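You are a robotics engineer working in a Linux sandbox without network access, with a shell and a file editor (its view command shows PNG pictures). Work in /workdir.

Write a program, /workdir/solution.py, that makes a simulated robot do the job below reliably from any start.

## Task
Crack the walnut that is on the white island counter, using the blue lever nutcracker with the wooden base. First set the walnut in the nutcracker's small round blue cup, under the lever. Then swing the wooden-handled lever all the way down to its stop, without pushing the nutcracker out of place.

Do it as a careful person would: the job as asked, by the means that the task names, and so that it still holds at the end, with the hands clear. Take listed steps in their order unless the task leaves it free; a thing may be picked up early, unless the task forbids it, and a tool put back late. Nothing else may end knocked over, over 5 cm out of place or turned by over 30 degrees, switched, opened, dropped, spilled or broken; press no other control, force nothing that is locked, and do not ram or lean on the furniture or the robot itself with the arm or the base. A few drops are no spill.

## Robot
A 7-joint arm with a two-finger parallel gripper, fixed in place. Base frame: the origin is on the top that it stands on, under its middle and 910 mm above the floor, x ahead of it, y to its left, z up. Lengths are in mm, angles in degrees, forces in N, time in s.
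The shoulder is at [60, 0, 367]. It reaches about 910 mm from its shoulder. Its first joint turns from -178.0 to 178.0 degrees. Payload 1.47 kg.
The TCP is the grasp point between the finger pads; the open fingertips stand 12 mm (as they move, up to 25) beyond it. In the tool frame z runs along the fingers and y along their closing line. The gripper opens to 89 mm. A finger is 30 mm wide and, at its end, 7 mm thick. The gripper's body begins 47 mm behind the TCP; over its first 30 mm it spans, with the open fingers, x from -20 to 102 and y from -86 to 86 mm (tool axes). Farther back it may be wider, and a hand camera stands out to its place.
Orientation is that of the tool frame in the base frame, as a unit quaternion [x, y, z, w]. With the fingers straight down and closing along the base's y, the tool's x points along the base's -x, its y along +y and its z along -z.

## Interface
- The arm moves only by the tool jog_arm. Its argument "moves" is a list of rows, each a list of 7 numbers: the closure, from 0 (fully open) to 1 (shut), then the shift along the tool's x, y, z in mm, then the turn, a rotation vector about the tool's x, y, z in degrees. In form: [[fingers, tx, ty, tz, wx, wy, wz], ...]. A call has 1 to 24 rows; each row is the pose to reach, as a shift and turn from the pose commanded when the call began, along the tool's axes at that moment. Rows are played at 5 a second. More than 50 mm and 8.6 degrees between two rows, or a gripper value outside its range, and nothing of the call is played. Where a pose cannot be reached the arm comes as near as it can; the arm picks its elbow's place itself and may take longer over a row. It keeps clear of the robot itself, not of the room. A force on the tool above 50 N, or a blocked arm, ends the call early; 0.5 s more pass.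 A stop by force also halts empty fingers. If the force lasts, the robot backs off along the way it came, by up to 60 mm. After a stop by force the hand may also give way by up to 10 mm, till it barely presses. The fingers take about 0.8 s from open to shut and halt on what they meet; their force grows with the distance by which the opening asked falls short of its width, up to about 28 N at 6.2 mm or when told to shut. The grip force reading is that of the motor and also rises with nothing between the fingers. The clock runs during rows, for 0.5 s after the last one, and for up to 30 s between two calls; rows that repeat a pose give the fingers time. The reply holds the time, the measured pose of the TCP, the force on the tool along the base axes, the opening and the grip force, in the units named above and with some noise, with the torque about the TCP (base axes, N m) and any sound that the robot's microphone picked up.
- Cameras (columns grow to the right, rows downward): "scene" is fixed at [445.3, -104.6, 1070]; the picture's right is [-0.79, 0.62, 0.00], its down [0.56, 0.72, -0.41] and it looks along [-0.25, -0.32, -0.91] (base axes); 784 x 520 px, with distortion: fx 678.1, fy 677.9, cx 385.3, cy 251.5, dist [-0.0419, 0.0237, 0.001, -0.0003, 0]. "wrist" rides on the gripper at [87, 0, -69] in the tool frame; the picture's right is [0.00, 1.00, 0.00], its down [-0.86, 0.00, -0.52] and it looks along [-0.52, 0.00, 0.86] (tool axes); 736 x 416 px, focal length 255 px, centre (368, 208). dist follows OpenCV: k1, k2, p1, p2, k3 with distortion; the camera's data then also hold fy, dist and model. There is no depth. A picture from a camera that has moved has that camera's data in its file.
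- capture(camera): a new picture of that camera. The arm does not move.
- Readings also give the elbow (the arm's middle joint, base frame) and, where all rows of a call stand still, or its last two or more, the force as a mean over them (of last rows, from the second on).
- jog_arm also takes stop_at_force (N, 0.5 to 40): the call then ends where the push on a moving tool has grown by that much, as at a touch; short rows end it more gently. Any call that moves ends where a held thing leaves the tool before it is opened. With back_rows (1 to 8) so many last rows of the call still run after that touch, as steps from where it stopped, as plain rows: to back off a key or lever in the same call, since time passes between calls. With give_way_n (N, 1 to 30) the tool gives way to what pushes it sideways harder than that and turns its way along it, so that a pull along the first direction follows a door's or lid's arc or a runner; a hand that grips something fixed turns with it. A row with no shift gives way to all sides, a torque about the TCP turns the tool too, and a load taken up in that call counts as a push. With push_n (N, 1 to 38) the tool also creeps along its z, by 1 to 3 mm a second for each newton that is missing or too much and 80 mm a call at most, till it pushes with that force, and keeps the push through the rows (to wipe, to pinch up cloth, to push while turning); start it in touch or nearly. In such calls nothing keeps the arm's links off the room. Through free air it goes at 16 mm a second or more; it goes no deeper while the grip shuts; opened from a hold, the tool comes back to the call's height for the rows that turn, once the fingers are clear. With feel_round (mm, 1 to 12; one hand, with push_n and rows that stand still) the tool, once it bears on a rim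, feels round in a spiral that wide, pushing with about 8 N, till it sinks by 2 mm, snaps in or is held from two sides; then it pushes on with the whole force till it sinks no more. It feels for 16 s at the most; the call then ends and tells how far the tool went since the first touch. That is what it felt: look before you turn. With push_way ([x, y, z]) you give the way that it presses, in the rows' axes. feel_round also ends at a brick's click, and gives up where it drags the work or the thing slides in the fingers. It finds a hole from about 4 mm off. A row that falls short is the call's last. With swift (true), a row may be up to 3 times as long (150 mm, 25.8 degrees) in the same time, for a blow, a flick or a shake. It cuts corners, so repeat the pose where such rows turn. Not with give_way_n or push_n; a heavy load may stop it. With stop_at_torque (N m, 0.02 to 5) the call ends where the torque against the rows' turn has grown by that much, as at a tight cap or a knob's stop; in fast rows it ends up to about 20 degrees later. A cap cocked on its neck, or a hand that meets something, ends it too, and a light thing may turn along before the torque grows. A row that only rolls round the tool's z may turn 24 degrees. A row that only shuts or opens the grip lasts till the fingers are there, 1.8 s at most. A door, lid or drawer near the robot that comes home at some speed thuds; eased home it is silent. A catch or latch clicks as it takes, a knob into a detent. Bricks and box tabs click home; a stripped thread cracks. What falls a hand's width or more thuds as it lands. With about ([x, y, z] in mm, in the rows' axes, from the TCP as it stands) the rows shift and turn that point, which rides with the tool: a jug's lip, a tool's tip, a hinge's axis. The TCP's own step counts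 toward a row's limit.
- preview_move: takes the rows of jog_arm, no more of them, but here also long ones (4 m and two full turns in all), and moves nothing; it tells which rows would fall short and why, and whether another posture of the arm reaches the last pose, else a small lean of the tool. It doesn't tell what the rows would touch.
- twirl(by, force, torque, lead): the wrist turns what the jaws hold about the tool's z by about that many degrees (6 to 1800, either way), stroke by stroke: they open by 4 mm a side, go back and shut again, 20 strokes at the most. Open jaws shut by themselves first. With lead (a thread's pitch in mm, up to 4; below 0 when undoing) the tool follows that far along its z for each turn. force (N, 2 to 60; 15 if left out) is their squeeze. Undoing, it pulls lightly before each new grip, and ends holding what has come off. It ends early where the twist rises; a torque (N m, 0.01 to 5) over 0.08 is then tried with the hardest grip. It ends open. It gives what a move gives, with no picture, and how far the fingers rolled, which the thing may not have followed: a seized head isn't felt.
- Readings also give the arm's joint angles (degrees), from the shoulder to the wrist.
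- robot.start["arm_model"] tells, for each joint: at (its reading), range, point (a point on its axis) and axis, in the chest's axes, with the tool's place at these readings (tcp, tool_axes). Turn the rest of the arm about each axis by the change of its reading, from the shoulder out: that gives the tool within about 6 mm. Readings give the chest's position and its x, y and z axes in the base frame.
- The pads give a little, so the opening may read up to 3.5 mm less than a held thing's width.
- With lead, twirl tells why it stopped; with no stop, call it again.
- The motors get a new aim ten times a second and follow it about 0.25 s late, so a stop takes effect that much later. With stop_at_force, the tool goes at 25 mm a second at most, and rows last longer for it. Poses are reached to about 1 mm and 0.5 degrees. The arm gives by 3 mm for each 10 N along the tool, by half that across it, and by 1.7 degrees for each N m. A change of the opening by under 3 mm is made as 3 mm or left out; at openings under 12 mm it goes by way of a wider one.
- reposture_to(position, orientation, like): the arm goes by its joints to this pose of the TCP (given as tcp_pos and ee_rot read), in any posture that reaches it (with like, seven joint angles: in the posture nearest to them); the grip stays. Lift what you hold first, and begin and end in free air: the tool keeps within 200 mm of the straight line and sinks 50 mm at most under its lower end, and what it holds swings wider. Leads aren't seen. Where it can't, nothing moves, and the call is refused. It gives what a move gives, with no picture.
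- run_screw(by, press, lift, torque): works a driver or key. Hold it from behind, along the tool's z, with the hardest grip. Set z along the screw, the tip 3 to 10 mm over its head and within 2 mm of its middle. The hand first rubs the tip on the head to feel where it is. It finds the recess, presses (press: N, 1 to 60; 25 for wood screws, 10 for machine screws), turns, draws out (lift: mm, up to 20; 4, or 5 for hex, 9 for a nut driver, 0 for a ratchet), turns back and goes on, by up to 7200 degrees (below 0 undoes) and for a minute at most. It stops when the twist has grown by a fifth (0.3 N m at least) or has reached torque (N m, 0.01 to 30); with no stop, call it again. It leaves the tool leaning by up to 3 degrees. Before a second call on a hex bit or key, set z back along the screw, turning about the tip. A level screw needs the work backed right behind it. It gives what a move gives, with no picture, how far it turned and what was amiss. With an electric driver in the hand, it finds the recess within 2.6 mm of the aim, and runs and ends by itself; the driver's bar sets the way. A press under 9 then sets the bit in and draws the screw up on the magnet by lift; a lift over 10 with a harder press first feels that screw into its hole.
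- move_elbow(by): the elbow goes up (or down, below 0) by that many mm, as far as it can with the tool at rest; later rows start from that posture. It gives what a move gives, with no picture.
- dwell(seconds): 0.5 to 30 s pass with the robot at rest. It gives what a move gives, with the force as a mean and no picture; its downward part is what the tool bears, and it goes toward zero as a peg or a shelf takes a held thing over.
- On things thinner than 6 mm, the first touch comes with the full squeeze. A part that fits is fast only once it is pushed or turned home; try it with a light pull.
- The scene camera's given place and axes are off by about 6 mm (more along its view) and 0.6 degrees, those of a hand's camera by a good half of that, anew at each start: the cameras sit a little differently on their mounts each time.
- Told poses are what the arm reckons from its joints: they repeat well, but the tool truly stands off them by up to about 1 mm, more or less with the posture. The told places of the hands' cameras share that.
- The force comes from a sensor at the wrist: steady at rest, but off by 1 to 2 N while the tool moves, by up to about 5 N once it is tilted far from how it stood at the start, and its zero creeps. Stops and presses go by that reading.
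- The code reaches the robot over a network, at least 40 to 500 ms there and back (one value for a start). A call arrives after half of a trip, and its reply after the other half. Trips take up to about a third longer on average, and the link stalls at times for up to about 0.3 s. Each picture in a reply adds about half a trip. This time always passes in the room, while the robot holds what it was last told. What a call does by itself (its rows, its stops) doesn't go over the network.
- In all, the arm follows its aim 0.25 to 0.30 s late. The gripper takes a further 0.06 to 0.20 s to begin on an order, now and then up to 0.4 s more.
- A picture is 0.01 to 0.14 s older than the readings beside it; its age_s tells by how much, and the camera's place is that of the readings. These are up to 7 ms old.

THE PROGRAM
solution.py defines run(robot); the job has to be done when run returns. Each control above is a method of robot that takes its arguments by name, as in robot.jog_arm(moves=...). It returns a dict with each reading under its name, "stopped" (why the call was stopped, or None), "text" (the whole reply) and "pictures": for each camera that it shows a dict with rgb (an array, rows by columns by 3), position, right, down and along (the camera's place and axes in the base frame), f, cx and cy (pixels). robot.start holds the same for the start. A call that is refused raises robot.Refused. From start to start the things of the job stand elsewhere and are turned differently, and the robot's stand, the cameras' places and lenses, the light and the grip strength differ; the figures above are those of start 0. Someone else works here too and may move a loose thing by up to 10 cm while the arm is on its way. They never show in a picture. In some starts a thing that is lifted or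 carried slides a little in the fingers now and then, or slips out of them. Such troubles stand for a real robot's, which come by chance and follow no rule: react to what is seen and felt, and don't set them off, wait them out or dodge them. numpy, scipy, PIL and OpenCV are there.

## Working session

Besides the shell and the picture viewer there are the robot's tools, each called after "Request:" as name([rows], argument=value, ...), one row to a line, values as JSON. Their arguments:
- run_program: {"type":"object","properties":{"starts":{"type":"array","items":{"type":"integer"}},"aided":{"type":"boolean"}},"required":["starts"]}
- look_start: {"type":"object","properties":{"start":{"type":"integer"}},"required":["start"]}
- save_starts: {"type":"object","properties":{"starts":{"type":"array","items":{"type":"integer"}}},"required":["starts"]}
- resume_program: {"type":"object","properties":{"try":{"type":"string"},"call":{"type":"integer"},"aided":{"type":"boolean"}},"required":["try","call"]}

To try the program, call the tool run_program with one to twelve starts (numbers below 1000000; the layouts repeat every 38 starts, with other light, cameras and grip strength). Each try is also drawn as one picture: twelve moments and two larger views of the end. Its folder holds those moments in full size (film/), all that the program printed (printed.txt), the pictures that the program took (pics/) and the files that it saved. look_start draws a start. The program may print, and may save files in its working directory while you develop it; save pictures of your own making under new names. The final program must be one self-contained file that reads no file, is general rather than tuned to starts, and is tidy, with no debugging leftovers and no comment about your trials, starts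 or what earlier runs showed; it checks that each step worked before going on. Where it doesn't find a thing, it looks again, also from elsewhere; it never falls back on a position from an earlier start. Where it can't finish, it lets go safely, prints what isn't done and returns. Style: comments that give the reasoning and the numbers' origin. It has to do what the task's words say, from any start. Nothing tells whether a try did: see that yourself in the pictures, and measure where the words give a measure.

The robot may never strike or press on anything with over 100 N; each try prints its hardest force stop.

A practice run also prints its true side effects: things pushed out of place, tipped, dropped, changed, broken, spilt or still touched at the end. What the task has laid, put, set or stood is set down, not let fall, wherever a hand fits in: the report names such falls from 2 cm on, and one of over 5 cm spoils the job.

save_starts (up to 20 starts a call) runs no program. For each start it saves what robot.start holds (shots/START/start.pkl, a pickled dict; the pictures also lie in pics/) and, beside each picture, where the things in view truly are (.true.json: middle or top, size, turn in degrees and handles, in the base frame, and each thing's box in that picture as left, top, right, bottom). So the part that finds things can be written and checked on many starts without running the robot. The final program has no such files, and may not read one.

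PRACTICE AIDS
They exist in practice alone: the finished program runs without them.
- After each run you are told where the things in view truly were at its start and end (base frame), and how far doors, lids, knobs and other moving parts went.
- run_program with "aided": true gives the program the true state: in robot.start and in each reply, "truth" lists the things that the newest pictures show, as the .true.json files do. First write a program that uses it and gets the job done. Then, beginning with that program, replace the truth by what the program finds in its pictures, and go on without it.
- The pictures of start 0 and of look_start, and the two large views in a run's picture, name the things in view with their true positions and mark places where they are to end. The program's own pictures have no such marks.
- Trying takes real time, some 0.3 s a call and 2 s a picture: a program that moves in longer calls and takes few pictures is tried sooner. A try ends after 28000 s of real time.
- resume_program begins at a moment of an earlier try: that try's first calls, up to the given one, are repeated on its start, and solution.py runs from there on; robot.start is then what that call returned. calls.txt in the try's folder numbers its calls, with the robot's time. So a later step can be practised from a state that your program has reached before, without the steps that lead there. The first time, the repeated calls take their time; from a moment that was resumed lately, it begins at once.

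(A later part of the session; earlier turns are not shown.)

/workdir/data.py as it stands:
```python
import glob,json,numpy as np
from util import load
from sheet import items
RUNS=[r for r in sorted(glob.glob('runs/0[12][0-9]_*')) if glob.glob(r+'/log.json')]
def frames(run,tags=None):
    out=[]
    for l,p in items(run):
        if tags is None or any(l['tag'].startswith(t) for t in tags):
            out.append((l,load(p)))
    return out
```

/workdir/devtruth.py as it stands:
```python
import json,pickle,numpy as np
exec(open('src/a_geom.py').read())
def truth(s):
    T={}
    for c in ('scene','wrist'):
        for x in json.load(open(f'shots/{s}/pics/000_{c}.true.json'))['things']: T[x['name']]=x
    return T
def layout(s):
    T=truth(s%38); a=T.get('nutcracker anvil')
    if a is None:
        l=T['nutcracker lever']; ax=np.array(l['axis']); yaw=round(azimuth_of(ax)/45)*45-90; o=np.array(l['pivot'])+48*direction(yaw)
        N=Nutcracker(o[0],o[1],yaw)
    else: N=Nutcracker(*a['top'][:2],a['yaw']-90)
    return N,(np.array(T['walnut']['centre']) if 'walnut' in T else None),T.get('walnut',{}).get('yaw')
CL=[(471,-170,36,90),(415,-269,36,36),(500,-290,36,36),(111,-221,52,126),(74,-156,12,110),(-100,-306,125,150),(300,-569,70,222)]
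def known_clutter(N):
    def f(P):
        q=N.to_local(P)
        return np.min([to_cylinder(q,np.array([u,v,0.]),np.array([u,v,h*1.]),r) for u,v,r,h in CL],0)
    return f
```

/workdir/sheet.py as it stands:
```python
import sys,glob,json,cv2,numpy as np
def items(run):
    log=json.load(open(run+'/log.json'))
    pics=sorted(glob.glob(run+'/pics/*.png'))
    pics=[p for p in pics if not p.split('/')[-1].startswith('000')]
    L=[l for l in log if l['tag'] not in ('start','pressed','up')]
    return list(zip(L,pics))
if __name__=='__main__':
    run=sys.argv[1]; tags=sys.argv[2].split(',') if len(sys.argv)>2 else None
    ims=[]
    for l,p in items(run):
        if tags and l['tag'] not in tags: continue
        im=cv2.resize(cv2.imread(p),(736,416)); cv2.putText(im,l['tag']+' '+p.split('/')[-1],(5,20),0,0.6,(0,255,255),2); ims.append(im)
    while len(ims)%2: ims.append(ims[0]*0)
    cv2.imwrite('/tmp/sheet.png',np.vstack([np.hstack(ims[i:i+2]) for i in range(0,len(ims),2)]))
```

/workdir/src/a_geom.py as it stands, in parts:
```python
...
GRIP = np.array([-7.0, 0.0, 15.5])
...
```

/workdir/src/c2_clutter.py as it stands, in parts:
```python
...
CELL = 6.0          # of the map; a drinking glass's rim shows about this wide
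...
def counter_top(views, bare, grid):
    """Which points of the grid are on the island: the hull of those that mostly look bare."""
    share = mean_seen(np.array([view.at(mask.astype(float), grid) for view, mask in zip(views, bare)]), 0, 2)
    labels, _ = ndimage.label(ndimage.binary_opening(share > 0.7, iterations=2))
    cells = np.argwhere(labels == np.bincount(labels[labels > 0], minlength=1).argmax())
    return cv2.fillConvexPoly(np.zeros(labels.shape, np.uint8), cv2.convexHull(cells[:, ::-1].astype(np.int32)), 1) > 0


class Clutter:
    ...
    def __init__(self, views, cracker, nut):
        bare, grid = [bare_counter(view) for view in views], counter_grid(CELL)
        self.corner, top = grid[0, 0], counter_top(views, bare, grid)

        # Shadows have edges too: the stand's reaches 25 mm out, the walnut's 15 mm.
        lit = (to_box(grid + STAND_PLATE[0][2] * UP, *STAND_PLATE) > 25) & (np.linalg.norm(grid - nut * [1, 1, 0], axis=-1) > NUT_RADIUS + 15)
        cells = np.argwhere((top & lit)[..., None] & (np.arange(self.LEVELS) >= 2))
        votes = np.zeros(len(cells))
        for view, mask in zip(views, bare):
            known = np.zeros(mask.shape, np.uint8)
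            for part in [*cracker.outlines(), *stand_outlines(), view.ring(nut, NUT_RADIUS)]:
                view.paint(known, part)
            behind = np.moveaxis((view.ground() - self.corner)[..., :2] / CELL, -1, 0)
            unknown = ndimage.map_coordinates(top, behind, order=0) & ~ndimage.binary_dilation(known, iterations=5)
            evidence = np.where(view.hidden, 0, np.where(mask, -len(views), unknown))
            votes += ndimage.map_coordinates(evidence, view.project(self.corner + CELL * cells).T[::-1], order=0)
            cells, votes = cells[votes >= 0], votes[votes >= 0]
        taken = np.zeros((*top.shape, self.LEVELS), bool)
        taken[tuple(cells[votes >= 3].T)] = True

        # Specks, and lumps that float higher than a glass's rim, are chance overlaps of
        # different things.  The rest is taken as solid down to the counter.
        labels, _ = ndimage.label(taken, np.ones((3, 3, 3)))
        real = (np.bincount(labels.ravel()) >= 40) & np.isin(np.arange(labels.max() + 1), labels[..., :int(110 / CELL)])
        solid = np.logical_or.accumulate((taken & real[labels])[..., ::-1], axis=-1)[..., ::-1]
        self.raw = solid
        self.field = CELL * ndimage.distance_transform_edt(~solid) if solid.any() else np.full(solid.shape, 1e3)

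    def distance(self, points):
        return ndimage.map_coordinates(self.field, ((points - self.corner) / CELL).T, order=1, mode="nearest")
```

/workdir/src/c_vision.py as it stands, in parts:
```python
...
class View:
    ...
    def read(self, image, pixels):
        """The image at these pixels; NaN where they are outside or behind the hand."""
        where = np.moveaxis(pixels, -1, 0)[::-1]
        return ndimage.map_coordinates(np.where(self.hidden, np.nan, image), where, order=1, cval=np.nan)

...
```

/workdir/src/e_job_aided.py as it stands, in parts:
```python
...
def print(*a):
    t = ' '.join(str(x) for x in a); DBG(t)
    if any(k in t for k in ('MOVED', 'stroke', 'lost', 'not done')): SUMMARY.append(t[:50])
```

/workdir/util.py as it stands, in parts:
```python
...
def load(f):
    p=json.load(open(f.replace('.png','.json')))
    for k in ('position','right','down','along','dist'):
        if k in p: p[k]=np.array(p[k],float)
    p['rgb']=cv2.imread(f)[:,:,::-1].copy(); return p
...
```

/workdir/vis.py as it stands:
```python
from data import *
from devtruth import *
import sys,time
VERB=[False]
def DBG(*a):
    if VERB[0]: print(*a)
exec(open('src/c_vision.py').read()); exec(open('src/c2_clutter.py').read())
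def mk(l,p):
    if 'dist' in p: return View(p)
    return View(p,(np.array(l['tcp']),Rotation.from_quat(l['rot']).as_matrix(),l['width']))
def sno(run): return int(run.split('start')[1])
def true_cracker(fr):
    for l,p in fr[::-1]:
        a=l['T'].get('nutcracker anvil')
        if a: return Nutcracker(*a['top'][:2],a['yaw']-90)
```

View /tmp/sheet.png

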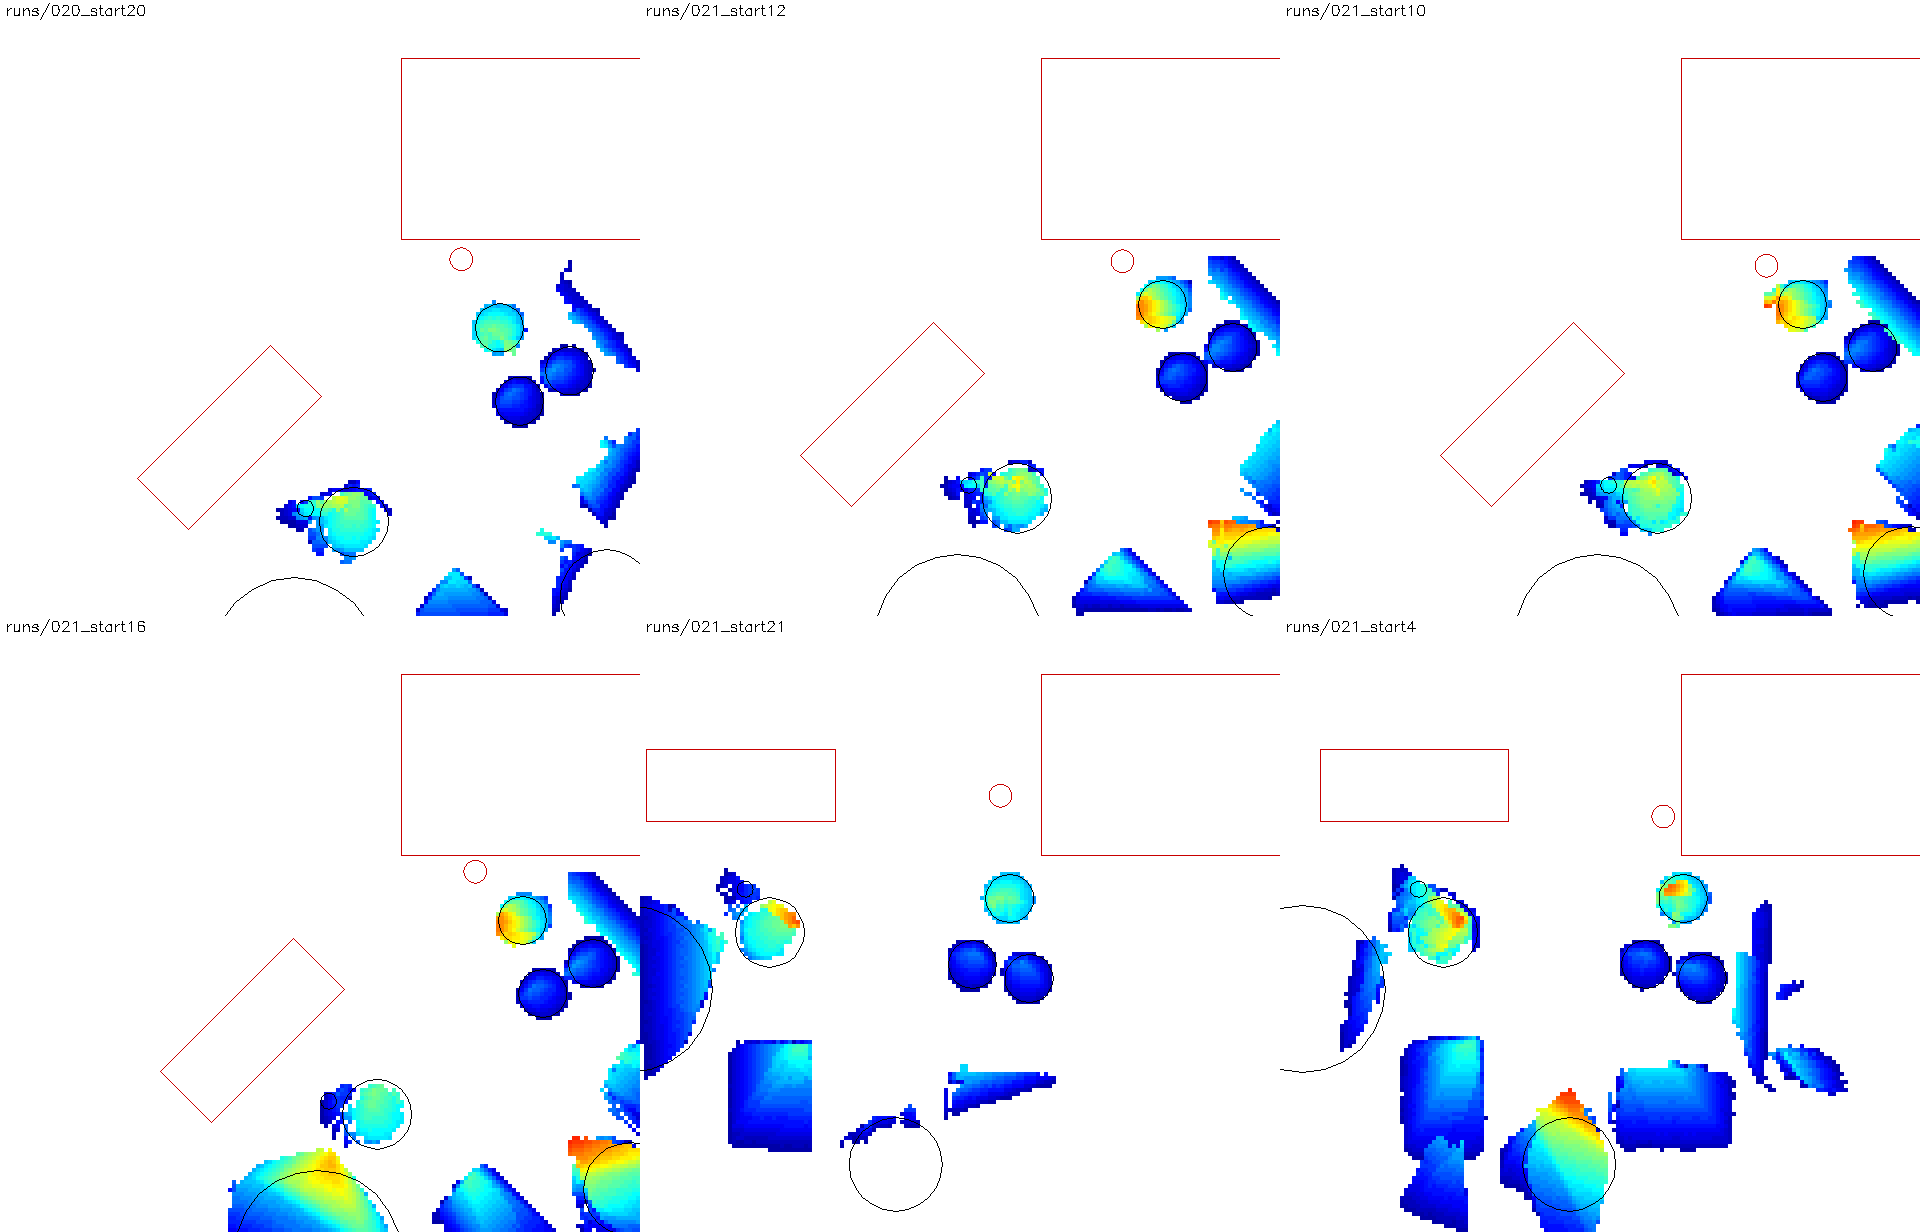

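```bash
cd /workdir && python3 - <<'E'
s=open('src/c2_clutter.py').read()
s=s.replace("ndimage.label(ndimage.binary_opening(share > 0.7, iterations=2))","ndimage.label(share > 0.7)")
a=s.index("        # Specks, and"); b=s.index("    def distance")
s=s[:a]+'''        # A glass shows only its rim, up to 120 mm high, so what is that low counts as solid down
        # to the counter.  Specks, and lumps that float higher, are chance overlaps of other things.
        rim = int(120 / CELL)
        labels, _ = ndimage.label(taken, np.ones((3, 3, 3)))
        taken &= ((np.bincount(labels.ravel()) >= 40) & np.isin(np.arange(labels.max() + 1), labels[..., :rim]))[labels]
        taken[..., rim::-1] = np.logical_or.accumulate(taken[..., rim::-1], axis=-1)
        self.raw = taken
        self.field = np.full(taken.shape, 1000.0)
        if taken.any():     # edges are blurred, so the things end about a cell inside the taken space
            self.field = CELL * (ndimage.distance_transform_edt(~taken) - ndimage.distance_transform_cdt(taken) + 1 * taken)

'''+s[b:]
open('src/c2_clutter.py','w').write(s)
E
python3 t17.py 0,1,2,3,4,7,8,9,10 3 020_start20 021_start12 021_start10 021_start16 021_start21 021_start4 | sed 's/np.float64//g' | head -12
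```

```text
1.3258497714996338 [ 1.5 -1.6 -0. ] [ 1.5 -1.7  0. ]
grasps [(6.9, 9.8, 145, 65), (6.5, 9.5, 150, 65), (5.2, 9.8, -215, 65), (5.0, 9.5, -210, 65), (5.0, 7.4, 150, 60), (4.3, 6.5, 145, 60)]
  true gaps [(9.8), (10.5), (9.8), (10.5), (7.4), (4.4)] 0.9283652305603027
grasps [(7.5, 10.5, 150, 65), (6.9, 9.8, 145, 65), (6.0, 10.5, -210, 65), (5.2, 9.8, -215, 65), (5.0, 7.4, 150, 60), (4.3, 6.5, 145, 60)]
1.220273494720459 [-0.3  1.9  0.1] [-0.5  1.2  0. ]
grasps [(4.9, 6.2, 135, 55), (4.3, 6.2, 130, 60), (4.3, 6.3, 135, 60), (4.3, 6.6, 125, 65), (3.9, 6.4, 130, 65), (3.6, 6.3, 135, 65)]
  true gaps [(6.3), (6.2), (6.3), (6.6), (6.3), (6.3)] 0.897207498550415
grasps [(5.0, 6.3, 135, 55), (4.3, 6.2, 130, 60), (4.3, 6.3, 135, 60), (4.2, 6.6, 125, 65), (4.0, 6.1, 140, 60), (3.8, 6.3, 130, 65)]
1.2709846496582031 [1.2 0.3 0.1] [0.9 0.5 0. ]
grasps [(-0.7, 0.5, 125, 55), (-0.7, 0.6, 135, 55), (-1.3, 0.3, 120, 60), (-1.3, 0.7, 110, 65), (-1.3, 0.8, 115, 65), (-1.4, 0.1, 115, 60)]
  true gaps [(1.5), (1.7), (2.0), (-0.6), (2.1), (0.1)] 0.8237481117248535
grasps [(0.7, 1.7, 120, 55), (0.4, 1.8, 135, 55), (0.4, 1.5, 125, 55), (0.4, 1.6, 130, 55), (0.3, 2.0, 120, 60), (0.0, 2.1, 115, 65)]
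```

View /tmp/sheet.png

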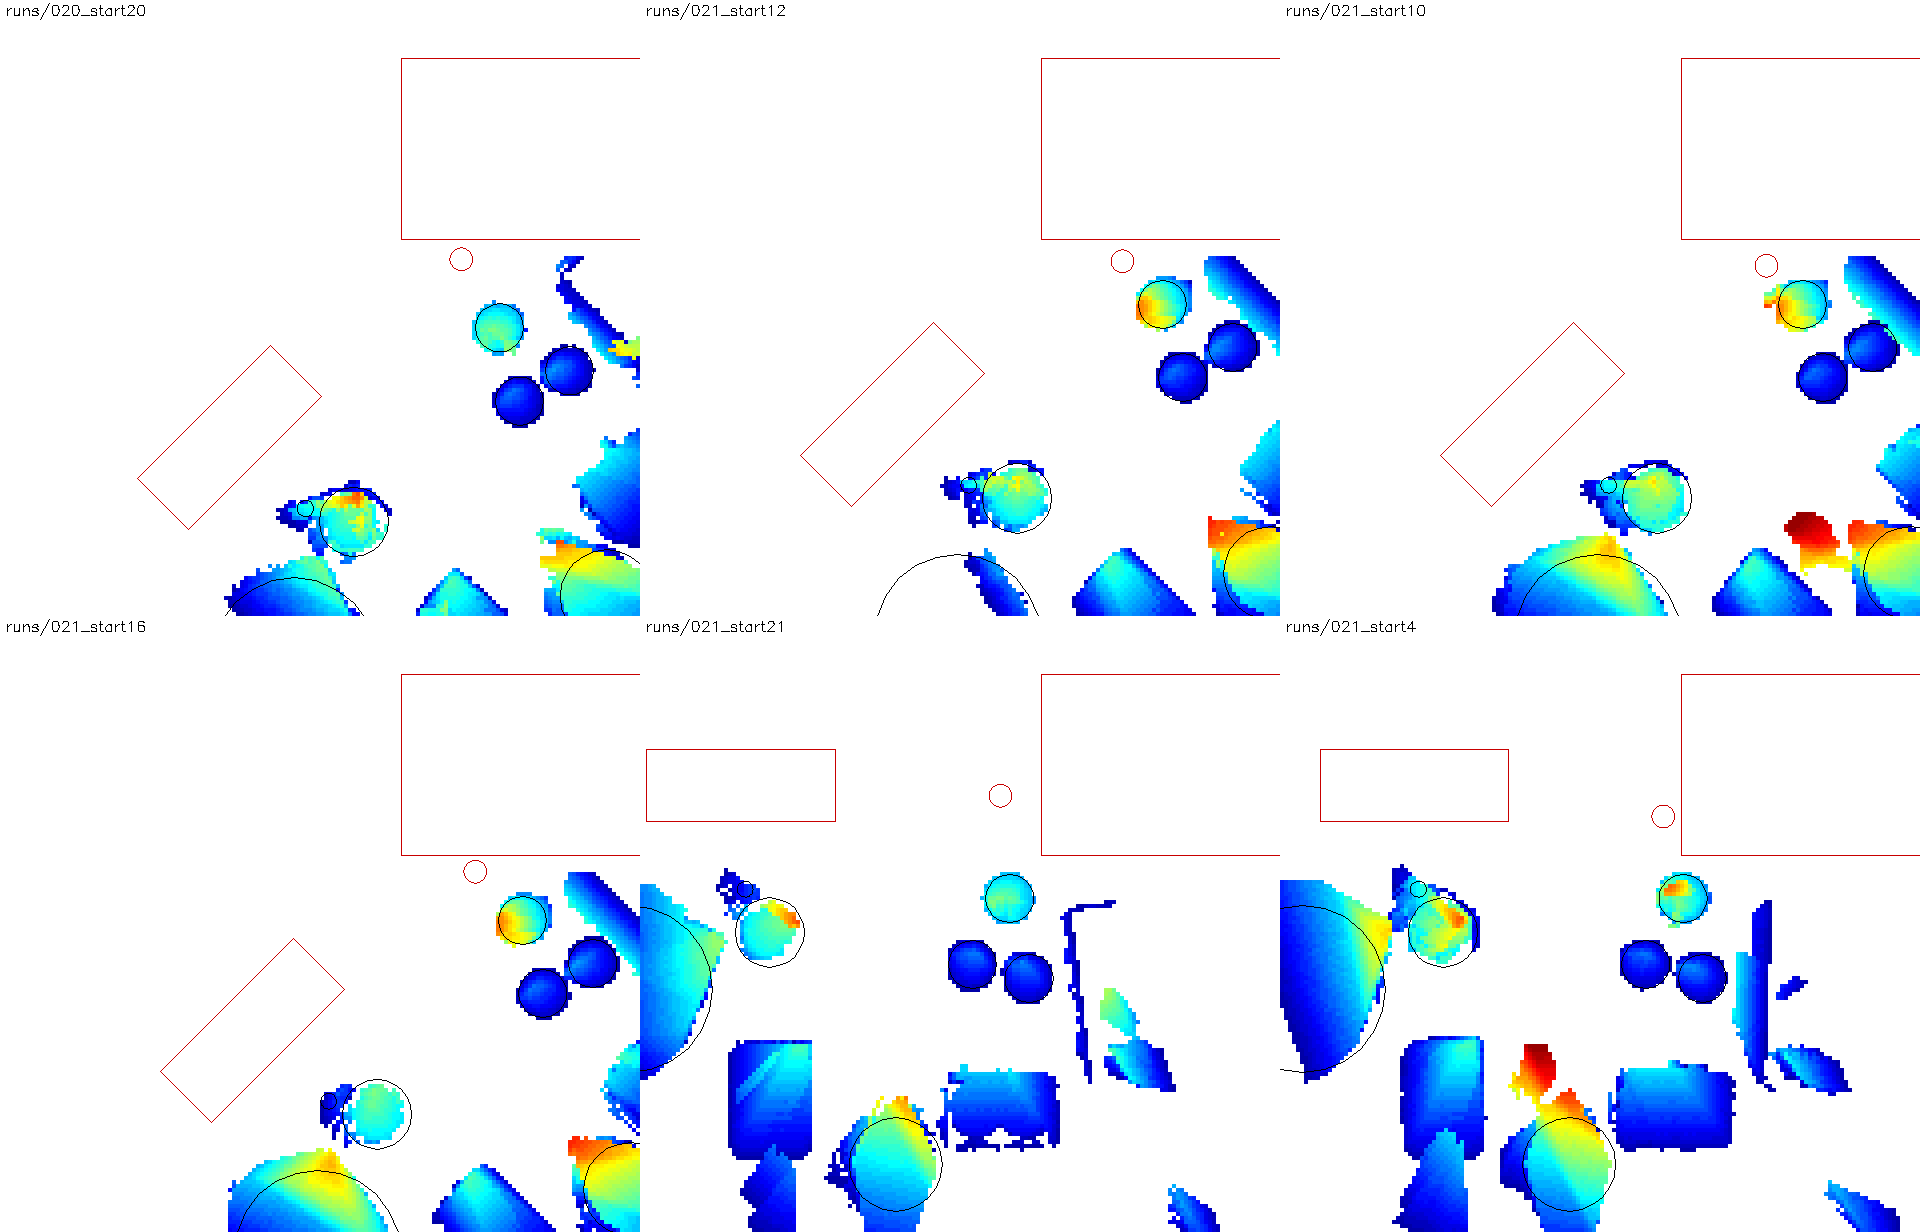

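```bash
cd /workdir && python3 - <<'E'
from vis import *
np.set_printoptions(suppress=True,linewidth=200,precision=0)
for run in RUNS:
    if run[5:8] not in('014','015','018','019'): continue
    log=json.load(open(run+'/log.json')); out=[]; A=[]
    for l in log:
        for t in l['truth']:
            if t['name']=='nutcracker anvil': A.append(t['top'][:2])
            if t['name']=='walnut' and l['tag'] in('grip','lifted','gate130','gate60','down','lost'):
                R=Rotation.from_quat(l['rot']).as_matrix(); out.append(l['tag'][:2]+str(((np.array(t['centre'])-l['tcp'])@R-GRIP).round().astype(int)).replace('  ',' ')+('z%d w%d'%(t['centre'][2],l['width']) if l['tag']=='lost' else ''))
    print(run[5:],np.ptp(A,axis=0),' '.join(out))
E
```

```text
014_start15 [0. 0.] gr[1 0 1] li[2 1 1] ga[ 1 -1 1] ga[2 0 0] do[1 0 1]
014_start16 [0. 0.] 
014_start17 [0. 0.] gr[1 0 0] li[-27  4 14] lo[-26  2 16]z15 w14 gr[0 1 0] li[ 0 1 -2] ga[ 0 -1 -1] ga[ 0 -1 0] do[ 0 0 -1]
014_start5 [0. 0.] gr[-1 1 0] li[0 1 1] ga[ 0 -1 0] ga[ 0 -1 0] do[-1 0 1]
015_start1 [0. 0.] gr[ 0 -1 0] li[0 0 0] ga[0 0 0] ga[0 0 0] do[1 0 1]
015_start11 [0. 0.] gr[0 0 0] li[0 0 0] ga[0 0 0] ga[0 1 0] do[0 0 0]
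015_start12 [0. 0.] gr[0 0 0] li[ 0 -1 0] lo[ 1 -1 1]z43 w33 gr[ 0 -1 -1] li[ 0 -1 -1] ga[1 1 0] ga[0 0 0] do[ 0 1 -1]
015_start13 [0. 0.] gr[0 1 0] li[1 1 0] ga[0 0 0] ga[ 0 0 -1] do[1 0 0]
015_start14 [0. 0.] gr[0 0 0] li[ 0 -1 0] lo[-28 -9 20]z16 w14 gr[ 0 -1 -1] li[ 0 -1 -1] lo[ 0 -1 -1]z47 w33 gr[1 0 0] li[ 0 0 -1] ga[ 1 1 -2] ga[ 1 0 -2] do[ 1 1 -2]
015_start16 [0. 0.] gr[1 0 1] li[0 0 0] lo[1 1 1]z58 w34 gr[ 2 -1 0] li[1 0 0] ga[1 0 0] ga[ 2 -1 1] do[1 0 1]
015_start2 [0. 0.] gr[0 1 1] li[0 1 0] ga[0 1 1] ga[1 0 1] do[0 0 1]
015_start3 [0. 0.] gr[0 0 0] li[0 0 0] ga[-1 -1 0] ga[-1 0 0] do[-1 -1 0]
015_start6 [0. 0.] gr[1 0 1] li[ 1 -1 1] ga[ 0 -1 0] ga[0 0 0] do[0 0 1]
015_start7 [0. 0.] gr[-1 0 0] li[0 0 0] ga[-1 0 0] ga[-1 -1 -1] do[-1 -1 0]
015_start8 [0. 0.] gr[0 0 0] li[ 1 -1 0] ga[ 1 0 -2] ga[ 1 0 -1] do[ 1 0 -2]
015_start9 [0. 0.] gr[0 0 0] li[-1 -1 0] ga[-2 0 -5] ga[-2 0 -5] do[-3 1 -5]
018_start22 [0. 0.] gr[0 0 0] li[ 1 -1 0] ga[1 0 1] ga[2 0 2] do[2 1 1]
019_start18 [1. 0.] gr[0 1 0] li[0 0 0] ga[0 0 0] ga[ 0 0 -1] do[ 0 0 -1]
019_start20 [0. 0.] gr[0 0 0] li[0 0 0] ga[0 0 0] ga[-1 0 -2] do[ 0 0 -1]
019_start21 [0. 0.] gr[1 0 0] li[1 0 0] ga[ 2 0 -1] ga[1 0 0] do[1 0 0]
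019_start23 [0. 0.] gr[0 1 0] li[1 1 0] ga[2 1 0] ga[1 1 0] do[1 0 1]
019_start24 [0. 0.] gr[0 0 0] li[-54 24 -25] gr[0 0 1] li[0 0 0] ga[ 1 0 -1] ga[ 2 0 -1] do[ 1 1 -1]
019_start25 [0. 0.] gr[0 0 2] li[0 0 1] ga[1 1 2] ga[1 2 2] do[1 2 2]
019_start32 [0. 0.] gr[0 0 0] li[-1 0 0] ga[ 0 -1 0] ga[-1 0 -1] do[-1 0 0]
019_start33 [0. 0.] gr[0 0 0] li[0 1 0] ga[ 0 -1 0] ga[-1 -1 0] do[0 1 0]
019_start34 [0. 0.] gr[ 0 -1 0] li[0 1 0] ga[ 0 -1 -1] ga[ 1 -1 -1] do[ 1 0 -1]
019_start4 [0. 0.] gr[0 0 0] li[1 0 1] ga[ 1 -1 0] ga[ 0 -1 0] do[ 0 0 -1]
```

```bash
cd /workdir && ls runs/015_start12; for r in 015_start12 015_start14 015_start16; do grep -h -B3 -A5 '## lost' runs/$r/dbg.txt runs/$r/printed.txt 2>/dev/null | cut -c1-210; echo; done; grep -A12 '## grip' runs/019_start24/dbg.txt | head -14| cut -c1-210
```

```text
calls.txt
film
film.png
log.json
pics
printed.txt
solution.py
   preview would fall short: row 18, 19, 20, 21, 22, 23, 24 (row 18: joint 7 at its end (1 is at the shoulder); short by 10.0 mm and 129.0 de
  route [[189.0, -89.0, 56.0, 159.0, 60.0, 0.0], [224.0, -176.0, 65.0, 33.0, 55.0, 0.0], [258.0, -212.0, 65.0, 33.0, 55.0, 0.0], [323.0, -332.0, 74.0, -31.0, 68.0, 15.0]]
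   preview would fall short: row 18, 19, 20, 21, 22, 23, 24 (row 18: joint 7 at its end (1 is at the shoulder); short by 9.0 mm and 131.0 deg
## lost 46.5 W [179.0, -86.0, 43.0] -32.0 0 True A [446.0, -403.0, 32.0] -135.0 lever -0.0
   at [189.1 -88.6  76.4] [0.4 0.9 0.1] [159.  60.   0.] [-50, 34, 20, 139, -17, 72, -171] E -6 [1.8, 2.9, -1.1] 33.2  
   grip 52.0 51.5 [1.9, 2.8, -1.0]
  route [[189.0, -89.0, 76.0, 159.0, 60.0, 0.0], [306.0, -171.0, 370.0, 25.0, 0.0, 0.0]]
   preview every row is in reach
   at [ 222.6 -112.3  160.1] [ 0.3  0.5 -0.1] [121.  43.   0.] [-64, 3, 19, 148, 9, 70, -172] E 0 [2.1, 1.4, -0.3] 51.5  
--
   preview would fall short: row 18, 19, 20, 21, 22, 23, 24 (row 18: joint 7 at its end (1 is at the shoulder); short by 9.0 mm and 129.0 deg
   preview would fall short: row 18, 19, 20, 21, 22, 23, 24 (row 18: joint 7 at its end (1 is at the shoulder); short by 10.0 mm and 129.0 de
   preview would fall short: row 18, 19, 20, 21, 22, 23, 24 (row 18: joint 7 at its end (1 is at the shoulder); short by 9.0 mm and 131.0 deg
## lost 46.5 W [179.0, -86.0, 43.0] -32.0 0 True A [446.0, -403.0, 32.0] -135.0 lever -0.0
grasps [(17.7, 20.0, -170, 55), (17.6, 27.8, 175, 55), (17.6, 23.6, -175, 55), (17.5, 25.4, 180, 55), (17.5, 25.4, -180, 55), (17.4, 23.6, 185, 55)]
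   elbow 41 [ 0.7  0.6 -0.3] [-29.8, -31.1, 17.6, 162.9, -20.9, 53.1, 112.7] [-26.9, 68.1, 644.0] None 69.0
## placed 100.1 W [448.0, -410.0, 48.0] 135.0 45 True A [446.0, -403.0, 32.0] -135.0 lever -0.0
stroke 0 -1.6181818181818182 1.1459919983885931 [-8.2, 8.2, 34.7]
stroke 1 -6.5 -5.004503400622333 [-6.1, 5.6, 23.8]

  route [[-27.0, -204.0, 60.0, 63.0, 55.0, 0.0], [-6.0, -463.0, 74.0, -76.0, 68.0, 15.0]]
   preview every row is in reach
   at [ -21.5 -270.7   63.6] [-0.2  0.5 -0.4] [27. 58.  4.] [-143, 42, 17, 122, 14, 71, -158] E -5 [0.1, 0.1, -0.1] 14.8 stopped in row 6: the held thing left the tool; the commanded pose is  
## lost 49.0 W [-16.0, -255.0, 16.0] 22.0 45 True A [30.0, -600.0, 32.0] 180.0 lever -0.0
   at [ -20.9 -270.3   83.7] [0.6 0.4 0.1] [27. 58.  4.] [-144, 38, 18, 123, 14, 73, -158] E -4 [0.3, 0.3, -0.2] 14.8  
   grip 52.0 52.0 [0.2, 0.2, -0.1]
  route [[-22.0, -271.0, 84.0, 27.0, 58.0, 4.0], [-26.0, -287.0, 370.0, -47.0, 0.0, 0.0]]
   preview every row is in reach
   at [ -24.  -277.9  206.9] [-0.4 -0.1  0.6] [-5. 33.  2.] [-145, -10, 19, 150, 35, 64, -143] E -1 [0.3, 0.2, 0.0] 52.0  
--
   preview would fall short: row 11, 12, 13, 14, 15 (row 11: joint 1, 2 at its end (1 is at the shoulder); short by 16.0 mm and 0.0 degrees; 
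  route [[29.0, -260.0, 61.0, -187.0, 55.0, 0.0], [125.0, -283.0, 65.0, -157.0, 55.0, 0.0], [66.0, -463.0, 74.0, -104.0, 68.0, -15.0]]
   preview would fall short: row 10, 11, 12, 13, 14 (row 10: joint 1, 2 at its end (1 is at the shoulder); short by 16.0 mm and 0.0 degrees; 
## lost 80.1 W [21.0, -260.0, 47.0] 22.0 44 True A [30.0, -600.0, 32.0] 180.0 lever -0.0
   at [  29.5 -260.2   81.5] [0.3 0.  0.1] [-187.   55.    0.] [-164, -64, 122, 150, 28, 44, 111] E -142 [0.3, 0.0, -0.3] 33.5  
   grip 52.0 52.5 [0.2, 0.0, -0.1]
  route [[29.0, -260.0, 81.0, -187.0, 55.0, 0.0], [25.0, -298.0, 370.0, -157.0, 0.0, 0.0]]
   preview every row is in reach
   at [  26.6 -285.4  274.4] [ 0.3 -0.   0.6] [-167.   18.    0.] [-130, -50, 45, 160, 20, 56, 61] E -52 [0.5, 0.1, 0.2] 52.5  
--
grasps [(18.6, 22.9, 135, 55), (18.5, 23.0, 140, 55), (18.4, 22.5, 145, 55), (18.0, 19.9, 130, 60), (18.0, 23.6, 135, 60), (17.9, 23.6, 140, 60)]
MOVED late [  86. -158.   15.] [  -6. -163.   15.]
grasps [(17.9, 23.0, -165, 55), (17.8, 19.8, -135, 60), (17.8, 23.0, -170, 55), (17.6, 20.7, 175, 55), (17.6, 23.0, -175, 55), (17.5, 22.4, 180, 55)]
## lost 49.0 W [-16.0, -255.0, 16.0] 22.0 45 True A [30.0, -600.0, 32.0] 180.0 lever -0.0
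   refused it found no way there; nothing moved
grasps [(20.0, 28.0, -80, 55), (19.9, 28.0, -75, 55), (19.9, 28.0, -85, 55), (19.8, 22.3, -70, 55), (19.8, 28.0, -90, 55), (19.6, 26.7, 95, 55)]
   elbow 104 [-0.8 -0.6  0.7] [-108.3, -45.6, 14.2, 164.7, -2.9, 47.5, 46.5] [126.8, 160.9, 608.1] None 67.5
   elbow 69 [ 0.  -0.8  0.3] [-174.6, -45.4, 126.3, 145.6, -1.7, 47.7, 135.2] [293.9, -19.7, 550.1] None 71.8
   preview would fall short: row 10, 11, 12, 13, 14 (row 10: joint 1, 2 at its end (1 is at the shoulder); short by 16.0 mm and 0.0 degrees; 
--
   preview would fall short: row 13, 14, 15, 16, 17 (row 13: joint 1, 2 at its end (1 is at the shoulder); short by 16.0 mm and 0.0 degrees; 
   preview would fall short: row 11, 12, 13, 14, 15 (row 11: joint 1, 2 at its end (1 is at the shoulder); short by 16.0 mm and 0.0 degrees; 
   preview would fall short: row 10, 11, 12, 13, 14 (row 10: joint 1, 2 at its end (1 is at the shoulder); short by 16.0 mm and 0.0 degrees; 
## lost 80.1 W [21.0, -260.0, 47.0] 22.0 44 True A [30.0, -600.0, 32.0] 180.0 lever -0.0
   elbow 52 [ 0.1 -0.2  0.4] [-99.0, -37.9, 14.3, 160.4, -11.5, 53.7, 85.9] [95.0, 136.0, 630.0] None 88.1
   refused it found no way there; nothing moved
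grasps [(19.9, 27.9, 85, 55), (19.9, 21.3, -85, 55), (19.8, 28.0, 90, 55), (19.8, 25.4, -90, 55), (19.6, 28.0, 95, 55), (19.6, 28.0, -95, 55)]
## placed 125.7 W [27.0, -601.0, 48.0] -64.0 45 True A [30.0, -600.0, 32.0] 180.0 lever -0.0
stroke 0 -1.9818181818181815 1.2191511340147736 [2.1, 13.8, 36.6]

   at [ 204.7 -171.7   62.6] [-1.2 -1.1 -0.5] [-146.   56.    0.] [16, 32, -27, 149, -33, 49, 165] E -10 [-0.1, -1.6, 2.2] 34.9  
   at [ 258.4 -217.9   67.7] [-0.6 -0.6 -0.1] [-110.   59.   -5.] [28, 35, -37, 153, -71, 39, 170] E -20 [0.6, -0.5, 1.5] 34.9  
   at [ 327.1 -250.8   70.3] [-8.9  8.6 -1.7] [-76.  65. -12.] [76, 102, -64, 154, -62, -26, 170] E -311 [0.5, 0.2, 0.3] 34.9 stopped in row 6: the arm was blocked (upper arm on something outside) thud
## lost 44.6 W [327.0, -263.0, 58.0] 73.0 9 True A [446.0, -403.0, 32.0] -135.0 lever -0.0
   at [ 325.5 -252.3   90.9] [-1.6 -1.5  0.6] [-81.  64. -10.] [75, 98, -68, 156, -63, -24, 165] E -302 [0.8, 0.0, 0.7] 34.9  
   grip 52.0 52.1 [0.5, 0.3, 0.5]
  route [[327.0, -251.0, 90.0, -81.0, 64.0, -10.0], [279.0, -205.0, 370.0, -103.0, 0.0, 0.0]]
   preview every row is in reach
   at [ 298.8 -227.4  243.2] [-1.9 -1.4  0.3] [-93.  29.  -5.] [126, 32, -156, 166, -26, 32, 78] E -8 [0.4, 0.1, 0.1] 52.1  
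--


grasps [(10.2, 13.1, 145, 65), (8.4, 13.1, -215, 65), (7.8, 10.5, 140, 65), (7.3, 10.3, 150, 65), (6.7, 8.9, 145, 60), (6.4, 8.8, 150, 60)]
## lost 44.6 W [327.0, -263.0, 58.0] 73.0 9 True A [446.0, -403.0, 32.0] -135.0 lever -0.0
grasps [(20.0, 30.4, 80, 55), (19.9, 30.4, 75, 55), (19.9, 30.4, 85, 55), (19.8, 30.4, 70, 55), (19.8, 30.4, 90, 55), (19.6, 30.4, 65, 55)]
   elbow 54 [-0.4 -0.9  0.3] [-43.5, -36.9, -17.1, 166.1, 12.1, 34.4, -58.2] [-48.9, 82.1, 630.9] None 66.4
   elbow 43 [-1.1 -2.3  0.5] [80.9, -28.4, -165.3, 130.6, 44.7, 62.7, -155.0] [43.9, -184.1, 601.0] None 70.8
## placed 94.7 W [452.0, -403.0, 48.0] 11.0 45 True A [446.0, -403.0, 32.0] -135.0 lever -0.0
stroke 0 -1.209090909090909 1.0484493703214066 [-9.3, 7.1, 36.1]

## grip 47.4 W [151.0, -179.0, 15.0] -16.0 1 True A [446.0, -403.0, 32.0] -135.0 lever -0.0
   at [ 116.5 -208.5   61. ] [-0.6  0.9  0.6] [42. 55.  0.] [-156, 44, 44, 144, -5, 53, -144] E -42 [-0.3, 0.2, -0.1] 14.7 stopped in row 4: the held thing left the tool; the commanded pose is  
## lifted 49.4 W [101.0, -255.0, 16.0] -27.0 147 True A [446.0, -403.0, 32.0] -135.0 lever -0.0
   at [ 116.9 -208.    80.7] [ 0.4  0.5 -0.3] [42. 55.  0.] [-158, 41, 48, 145, -2, 55, -144] E -40 [-0.7, 0.0, 0.2] 14.7  
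   grip 52.0 52.1 [-0.7, -0.1, 0.4]
  route 100 [[116.0, -208.0, 81.0, 42.0, 55.0, 0.0], [180.0, -444.0, 220.0, 35.0, 55.0, 0.0], [212.0, -560.0, 400.0, 5.0, 0.0, 0.0]]
   preview every row is in reach
   at [ 211.7 -559.4  400.6] [0.  0.4 0.6] [5. 0. 0.] [-108, 27, 46, 77, -19, 84, -68] E -10 [-0.2, -0.1, 0.1] 52.1  
   at [ 164.1 -385.7  420.4] [-0.5  0.4  0.4] [-75.   0.   0.] [-120, -21, 38, 118, 13, 79, -12] E -8 [-0.4, 0.1, -0.4] 52.1  
   repost [ 164.8        -385.9         420.4         -74.83793161    0.
    0.        ] [-75.2, -15.4, 0.3, 117.6, 0.3, 77.8, -0.2]
## again 62.7 W [100.0, -256.0, 16.0] -27.0 144 True A [446.0, -403.0, 32.0] -135.0 lever -0.0
   grip 52.0 52.1 [-0.1, -0.1, -0.4]
--
```

```bash
cd /workdir && cat kin.py t8.py; python3 -c "
import pickle
s=pickle.load(open('shots/0/start.pkl','rb')); print(s['arm_model']); print(s.keys())"
```

```text
import pickle,numpy as np
from devtruth import *
M=pickle.load(open('shots/0/start.pkl','rb'))['arm_model']
Q0=np.array(M['at']);PT=np.array(M['point'])+[0,0,367.];AX=np.array(M['axis']);AX/=np.linalg.norm(AX,axis=1)[:,None]
TCP=np.array(M['tcp'])+[0,0,367.];TA=np.array(M['tool_axes']).T;RNG=np.array(M['range'])
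def rod(a,t):
    K=np.array([[0,-a[2],a[1]],[a[2],0,-a[0]],[-a[1],a[0],0]]);return np.eye(3)+np.sin(t)*K+(1-np.cos(t))*K@K
def fk(q):
    R=np.eye(3);t=np.zeros(3);P=[];A=[]
    for i in range(7):
        P.append(R@PT[i]+t);A.append(R@AX[i])
        r=rod(AX[i],np.radians(q[i]-Q0[i]));t=t+R@(PT[i]-r@PT[i]);R=R@r
    return R@TCP+t,R@TA,np.array(P),np.array(A)
def ik(q,pos,ax,w=np.ones(7),it=6):
    q=q.copy()
    for _ in range(it):
        p,R,P,A=fk(q)
        E=ax@R.T; e=np.r_[(pos-p)/1000,0.5*np.array([E[2,1]-E[1,2],E[0,2]-E[2,0],E[1,0]-E[0,1]])]
        if np.abs(e).max()<1e-4: break
        J=np.vstack([np.cross(A,p-P).T/1000,A.T]);W=w.copy()
        for k in range(3):
            Jw=J*W; d=np.degrees(W*(Jw.T@np.linalg.solve(Jw@Jw.T+1e-6*np.eye(6),e)))
            bad=((q+d<RNG[:,0])&(q<=RNG[:,0]+.01))|((q+d>RNG[:,1])&(q>=RNG[:,1]-.01))
            if not bad.any(): break
            W[bad]=0
        q=np.clip(q+d*min(1,15/np.abs(d).max()),RNG[:,0],RNG[:,1])
    return q,np.abs(e).max()
def sim(q,poses,w=np.ones(7)):
    out=[];err=0
    for p in sample_path(poses,20,4):
        q,e=ik(q,p[:3],axes_of(p),w);out.append(q);err=max(err,e)
    return np.array(out),err
if __name__=='__main__':
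    import re,glob
    for f in ['runs/017_start22/dbg.txt','runs/015_start3/printed.txt']:
        prev=None;n=0
        for l in open(f):
            m=re.match(r'\s+at \[(.*?)\] \[(.*?)\] \[(.*?)\] \[(.*?)\]',l)
            if not m:
                if 'elbow' in l or 'repost' in l: prev=None
                continue
            pose=np.array([float(x) for x in (m[1]+' '+m[3]).split()]);q=np.array([float(x) for x in m[4].split(',')])
            if prev is not None and np.abs(q-prev[1]).max()>25:
                q0,_=ik(prev[1],prev[0][:3],axes_of(prev[0]))
                o,e=sim(q0,[prev[0],pose]);print(prev[1],q,(o[-1]-q).round());n+=1
                if n>11: break
            prev=pose,q
import sys,time
from t7 import *
part=int(sys.argv[1]); hand=hand_points(52)[::2]; shut=hand_points(0)[::2]; held=hand_points(34)[::2]
def go(room,p,q,goal,side,h,low,then=()):
    t=time.time()
    for k,way in enumerate(itertools.islice(routes(room,p,goal,side,h,low),8)):
        o,e=sim(q,[p,*way,*then])
        if e<2e-3:
            return goal,sim(q,[p,*way])[0][-1],f'{len(way)}/{k} sag{max(map(sag,o)):.0f} J2>{o[:,1].min():.0f} J3<{np.abs(o[:,2]).max():.0f} z{max(w[2] for w in way):.0f} {time.time()-t:.0f}s', max(map(sag,o))>40 or k>0 or (low and max(w[2] for w in way)>80)
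    return None,None,'FAIL',True
for s,w,G in cases[part::4]:
    N,_,_=layout(s); room=Room(N,known_clutter(N))
    for side in (1,-1):
        gs=[g for g in G if np.sign(g[3]-bearing(w))==side]
        if not gs or not any(gs[0] is x for x in G[:4]): continue
        g=gs[0]; p,q=home(bearing(N.origin)-15); p2=around_robot(bearing(N.origin)-15,580,400); q=sim(q,[p,p2])[0][-1]; p=p2
        C=chain(N,g,side); msg=[]; bad=False
        oh=lambda slope,above=0.:holding(N.to_base(N.on_lever(235,12+above,slope)),N.facing,-0.6*max(slope,0),-90*side,25*UP)
        p,q,m,b=go(room,p,q,C[0],side,hand,False,[g]);msg.append(m);bad|=b
        if p is not None:
            q=sim(q,C[:3])[0][-1]; p,q,m,b=go(room,C[2],q,C[3],side,held,True,[C[4]]);msg.append(m);bad|=b
        if p is not None:
            q=sim(q,C[3:])[0][-1]; p,q,m,b=go(room,C[5],q,oh(50,40),side,shut,False,[oh(25),oh(-7)]);msg.append(m);bad|=b
        if bad or s in (10,12,16,26): print(s,w[:2].round(),round(g[3]-bearing(w)),G[0] is g,' | '.join(msg),flush=True)
{'at': [-90.01, -15.79, 5.06, 108.75, 1.36, 86.93, 94.73], 'range': [[-175.0, 175.0], [-116.0, 118.0], [-175.0, 175.0], [-3.0, 181.0], [-175.0, 175.0], [-95.0, 178.0], [-175.0, 175.0]], 'point': [[60.0, 0.0, 0.0], [60.0, 0.0, 0.0], [60.0, 79.7, 282.0], [64.6, 29.4, 296.2], [95.4, -315.3, 355.5], [95.4, -315.3, 355.5], [101.7, -391.2, 258.6]], 'axis': [[0.0, 0.0, 1.0], [1.0, -0.0002, 0.0], [0.0001, 0.2721, 0.9623], [0.9961, 0.0846, -0.024], [0.0833, -0.9951, -0.0527], [0.9965, 0.0834, -0.0003], [-0.0002, -0.0008, -1.0]], 'slides': [False, False, False, False, False, False, False], 'tcp': [101.6, -391.3, 108.8], 'tool_axes': [[-1.0, -0.0009, 0.0002], [-0.0009, 1.0, -0.0008], [-0.0002, -0.0008, -1.0]]}
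dict_keys(['stopped', 'text', 'clock', 'tcp_pos', 'ee_rot', 'ft_force', 'torque', 'gripper_width', 'grip_force', 'joint angles', 'elbow', 'chest position', 'chest axes', 'pictures', 'arm_model'])
```

```bash
cd /workdir && grep -A45 '## over' runs/019_start20/dbg.txt | cut -c1-170; python3 sheet.py runs/019_start20 over,after; grep -h -o 'Sound.*\|heard.*' -r runs/019_start20/*.txt | sort | uniq -c | head
```

```text
## over 96.3 W [481.0, -437.0, 47.0] -70.0 0 True A [481.0, -438.0, 32.0] -135.0 lever -0.0
   at [ 352.4 -309.6  152.2] [-0.6  0.4  0.7] [-45.  -5. -90.] [-45, 12, -2, 133, 0, 40, -92] E 0 [0.9, 0.3, 2.2] 0.0  
   at [ 350.3 -307.7  139.9] [-0.8  0.4  0.5] [-45.  -3. -90.] [-45, 12, -2, 136, 1, 35, -92] E 0 [0.3, -1.0, 2.2] 0.0  
   at [ 349.1 -305.9  127.8] [-0.4  0.6  0.6] [-45.  -1. -90.] [-45, 13, -2, 138, 1, 30, -92] E 0 [0.5, -0.1, 2.1] 0.0  
   at [ 348.8 -305.3  117. ] [0.2 0.3 2.1] [-45.   0. -90.] [-44, 15, -2, 139, 1, 26, -92] E 0 [-0.8, 0.8, 6.0] 0.0  
   at [ 348.8 -305.3  112.9] [ 0.2  0.3 10.3] [-45.   0. -90.] [-45, 15, -2, 139, 1, 26, -92] E 4 [-7.1, 7.4, 25.3] 0.0  
   at [ 348.6 -305.3  111.8] [-0.1  0.4 14.3] [-45.   0. -90.] [-45, 16, -2, 139, 1, 26, -92] E 5 [-9.9, 10.8, 35.3] 0.0  
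stroke 0 -5.245454545454545 -1.7557199165725652 [-9.9, 10.8, 35.3]
## pressed 111.1 W [482.0, -437.0, 46.0] -70.0 1 True A [481.0, -438.0, 32.0] -135.0 lever 51.8
   at [ 444.6 -402.3  317.3] [-0.5 -0.2  0.2] [-45. -30. -90.] [-46, 55, -2, 35, 1, 120, -92] E 6 [0.0, 0.7, 0.4] 0.0  
## up 115.7 W [482.0, -437.0, 47.0] -70.0 0 True A [481.0, -438.0, 32.0] -135.0 lever -0.0
   at [ 352.2 -309.7  152.8] [-0.8  0.3  1.3] [-45.  -5. -90.] [-44, 12, -3, 133, 1, 40, -92] E 1 [-0.1, -0.1, 2.2] 0.0  
   at [ 350.7 -307.3  140.4] [-0.4  0.8  1. ] [-45.  -3. -90.] [-44, 12, -3, 136, 1, 35, -92] E 0 [0.1, 0.3, 2.4] 0.0  
   at [ 349.3 -306.   127.7] [-0.2  0.5  0.5] [-45.  -1. -90.] [-44, 13, -2, 138, 1, 30, -92] E 0 [0.3, -0.1, 2.3] 0.0  
   at [ 348.3 -304.9  115.5] [-0.3  0.7  0.6] [-45.   0. -90.] [-44, 15, -2, 139, 1, 26, -92] E 0 [0.9, -0.4, 2.2] 0.0  
   at [ 348.3 -304.8  103.2] [-0.3  0.8  0.6] [-45.   0. -90.] [-44, 17, -2, 139, 2, 24, -93] E 0 [0.2, 0.4, 2.7] 0.0  thud
   at [ 348.5 -305.1   98.7] [-0.4  0.8  6.4] [-45.   0. -90.] [-44, 18, -2, 139, 2, 23, -93] E 2 [-3.9, 4.9, 16.5] 0.0  
stroke 1 -6.5 -4.955556258885227 [-3.9, 4.9, 16.5]
## pressed 130.6 W [66660.0, -38051.0, -100895.0] -70.0 0 True A [481.0, -438.0, 32.0] -135.0 lever 55.0
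   at [ 443.8 -402.6  317.4] [-1.3 -0.5  0.3] [-45. -30. -90.] [-45, 56, -2, 33, 1, 121, -92] E 1 [-0.1, 0.5, 0.6] 0.0  
## up 134.9 W [66660.0, -38051.0, -100895.0] -70.0 0 True A [481.0, -438.0, 32.0] -135.0 lever -0.0
  route 37.16570867889949 [[445.0, -402.0, 317.0, -45.0, -30.0, -90.0], [445.0, -402.0, 400.0, -45.0, -30.0, -90.0], [320.0, -389.0, 247.0, -10.0, 20.0, 0.0]]
   preview would fall short: row 1, 2, 3 (row 1: the arm is stretched; short by 17.0 mm and 0.0 degrees; another posture of the arm reaches t
  route 37.16570867889949 [[445.0, -402.0, 317.0, -45.0, -30.0, -90.0], [445.0, -402.0, 400.0, -45.0, -30.0, -90.0], [320.0, -389.0, 247.0, -10.0, 20.0, 0.0]]
   preview would fall short: row 1, 2, 3 (row 1: the arm is stretched; short by 17.0 mm and 0.0 degrees; another posture of the arm reaches t
  route 37.16570867889949 [[445.0, -402.0, 317.0, -45.0, -30.0, -90.0], [445.0, -402.0, 400.0, -45.0, -30.0, -90.0], [445.0, -402.0, 400.0, -45.0, -30.0, -90.0], [320.0, 
   preview would fall short: row 1, 2, 3, 4 (row 1: the arm is stretched; short by 17.0 mm and 0.0 degrees; another posture of the arm reache
  route 37.16570867889949 [[445.0, -402.0, 317.0, -45.0, -30.0, -90.0], [445.0, -402.0, 400.0, -45.0, -30.0, -90.0], [445.0, -402.0, 400.0, -45.0, -30.0, -90.0], [320.0, 
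   preview would fall short: row 1, 2, 3, 4 (row 1: the arm is stretched; short by 17.0 mm and 0.0 degrees; another posture of the arm reache
  route 37.16570867889949 [[445.0, -402.0, 317.0, -45.0, -30.0, -90.0], [426.0, -450.0, 400.0, 29.0, 0.0, 0.0], [320.0, -389.0, 247.0, -10.0, 20.0, 0.0]]
   preview every row is in reach
   at [ 425.5 -449.9  400.2] [-1.  -0.4  0.2] [29.  0.  0.] [-45, 21, -8, 78, 3, 81, -82] E 0 [-0.2, 0.1, 0.0] 0.0  
   at [ 319.2 -388.5  246.9] [-0.4  0.2 -0.1] [-10.  20.   0.] [-48, -1, -12, 137, 27, 34, -72] E 0 [0.4, 0.0, 0.0] 0.0  
## after 146.9 W [66660.0, -38051.0, -100895.0] -70.0 0 True A [481.0, -438.0, 32.0] -135.0 lever -0.0
```

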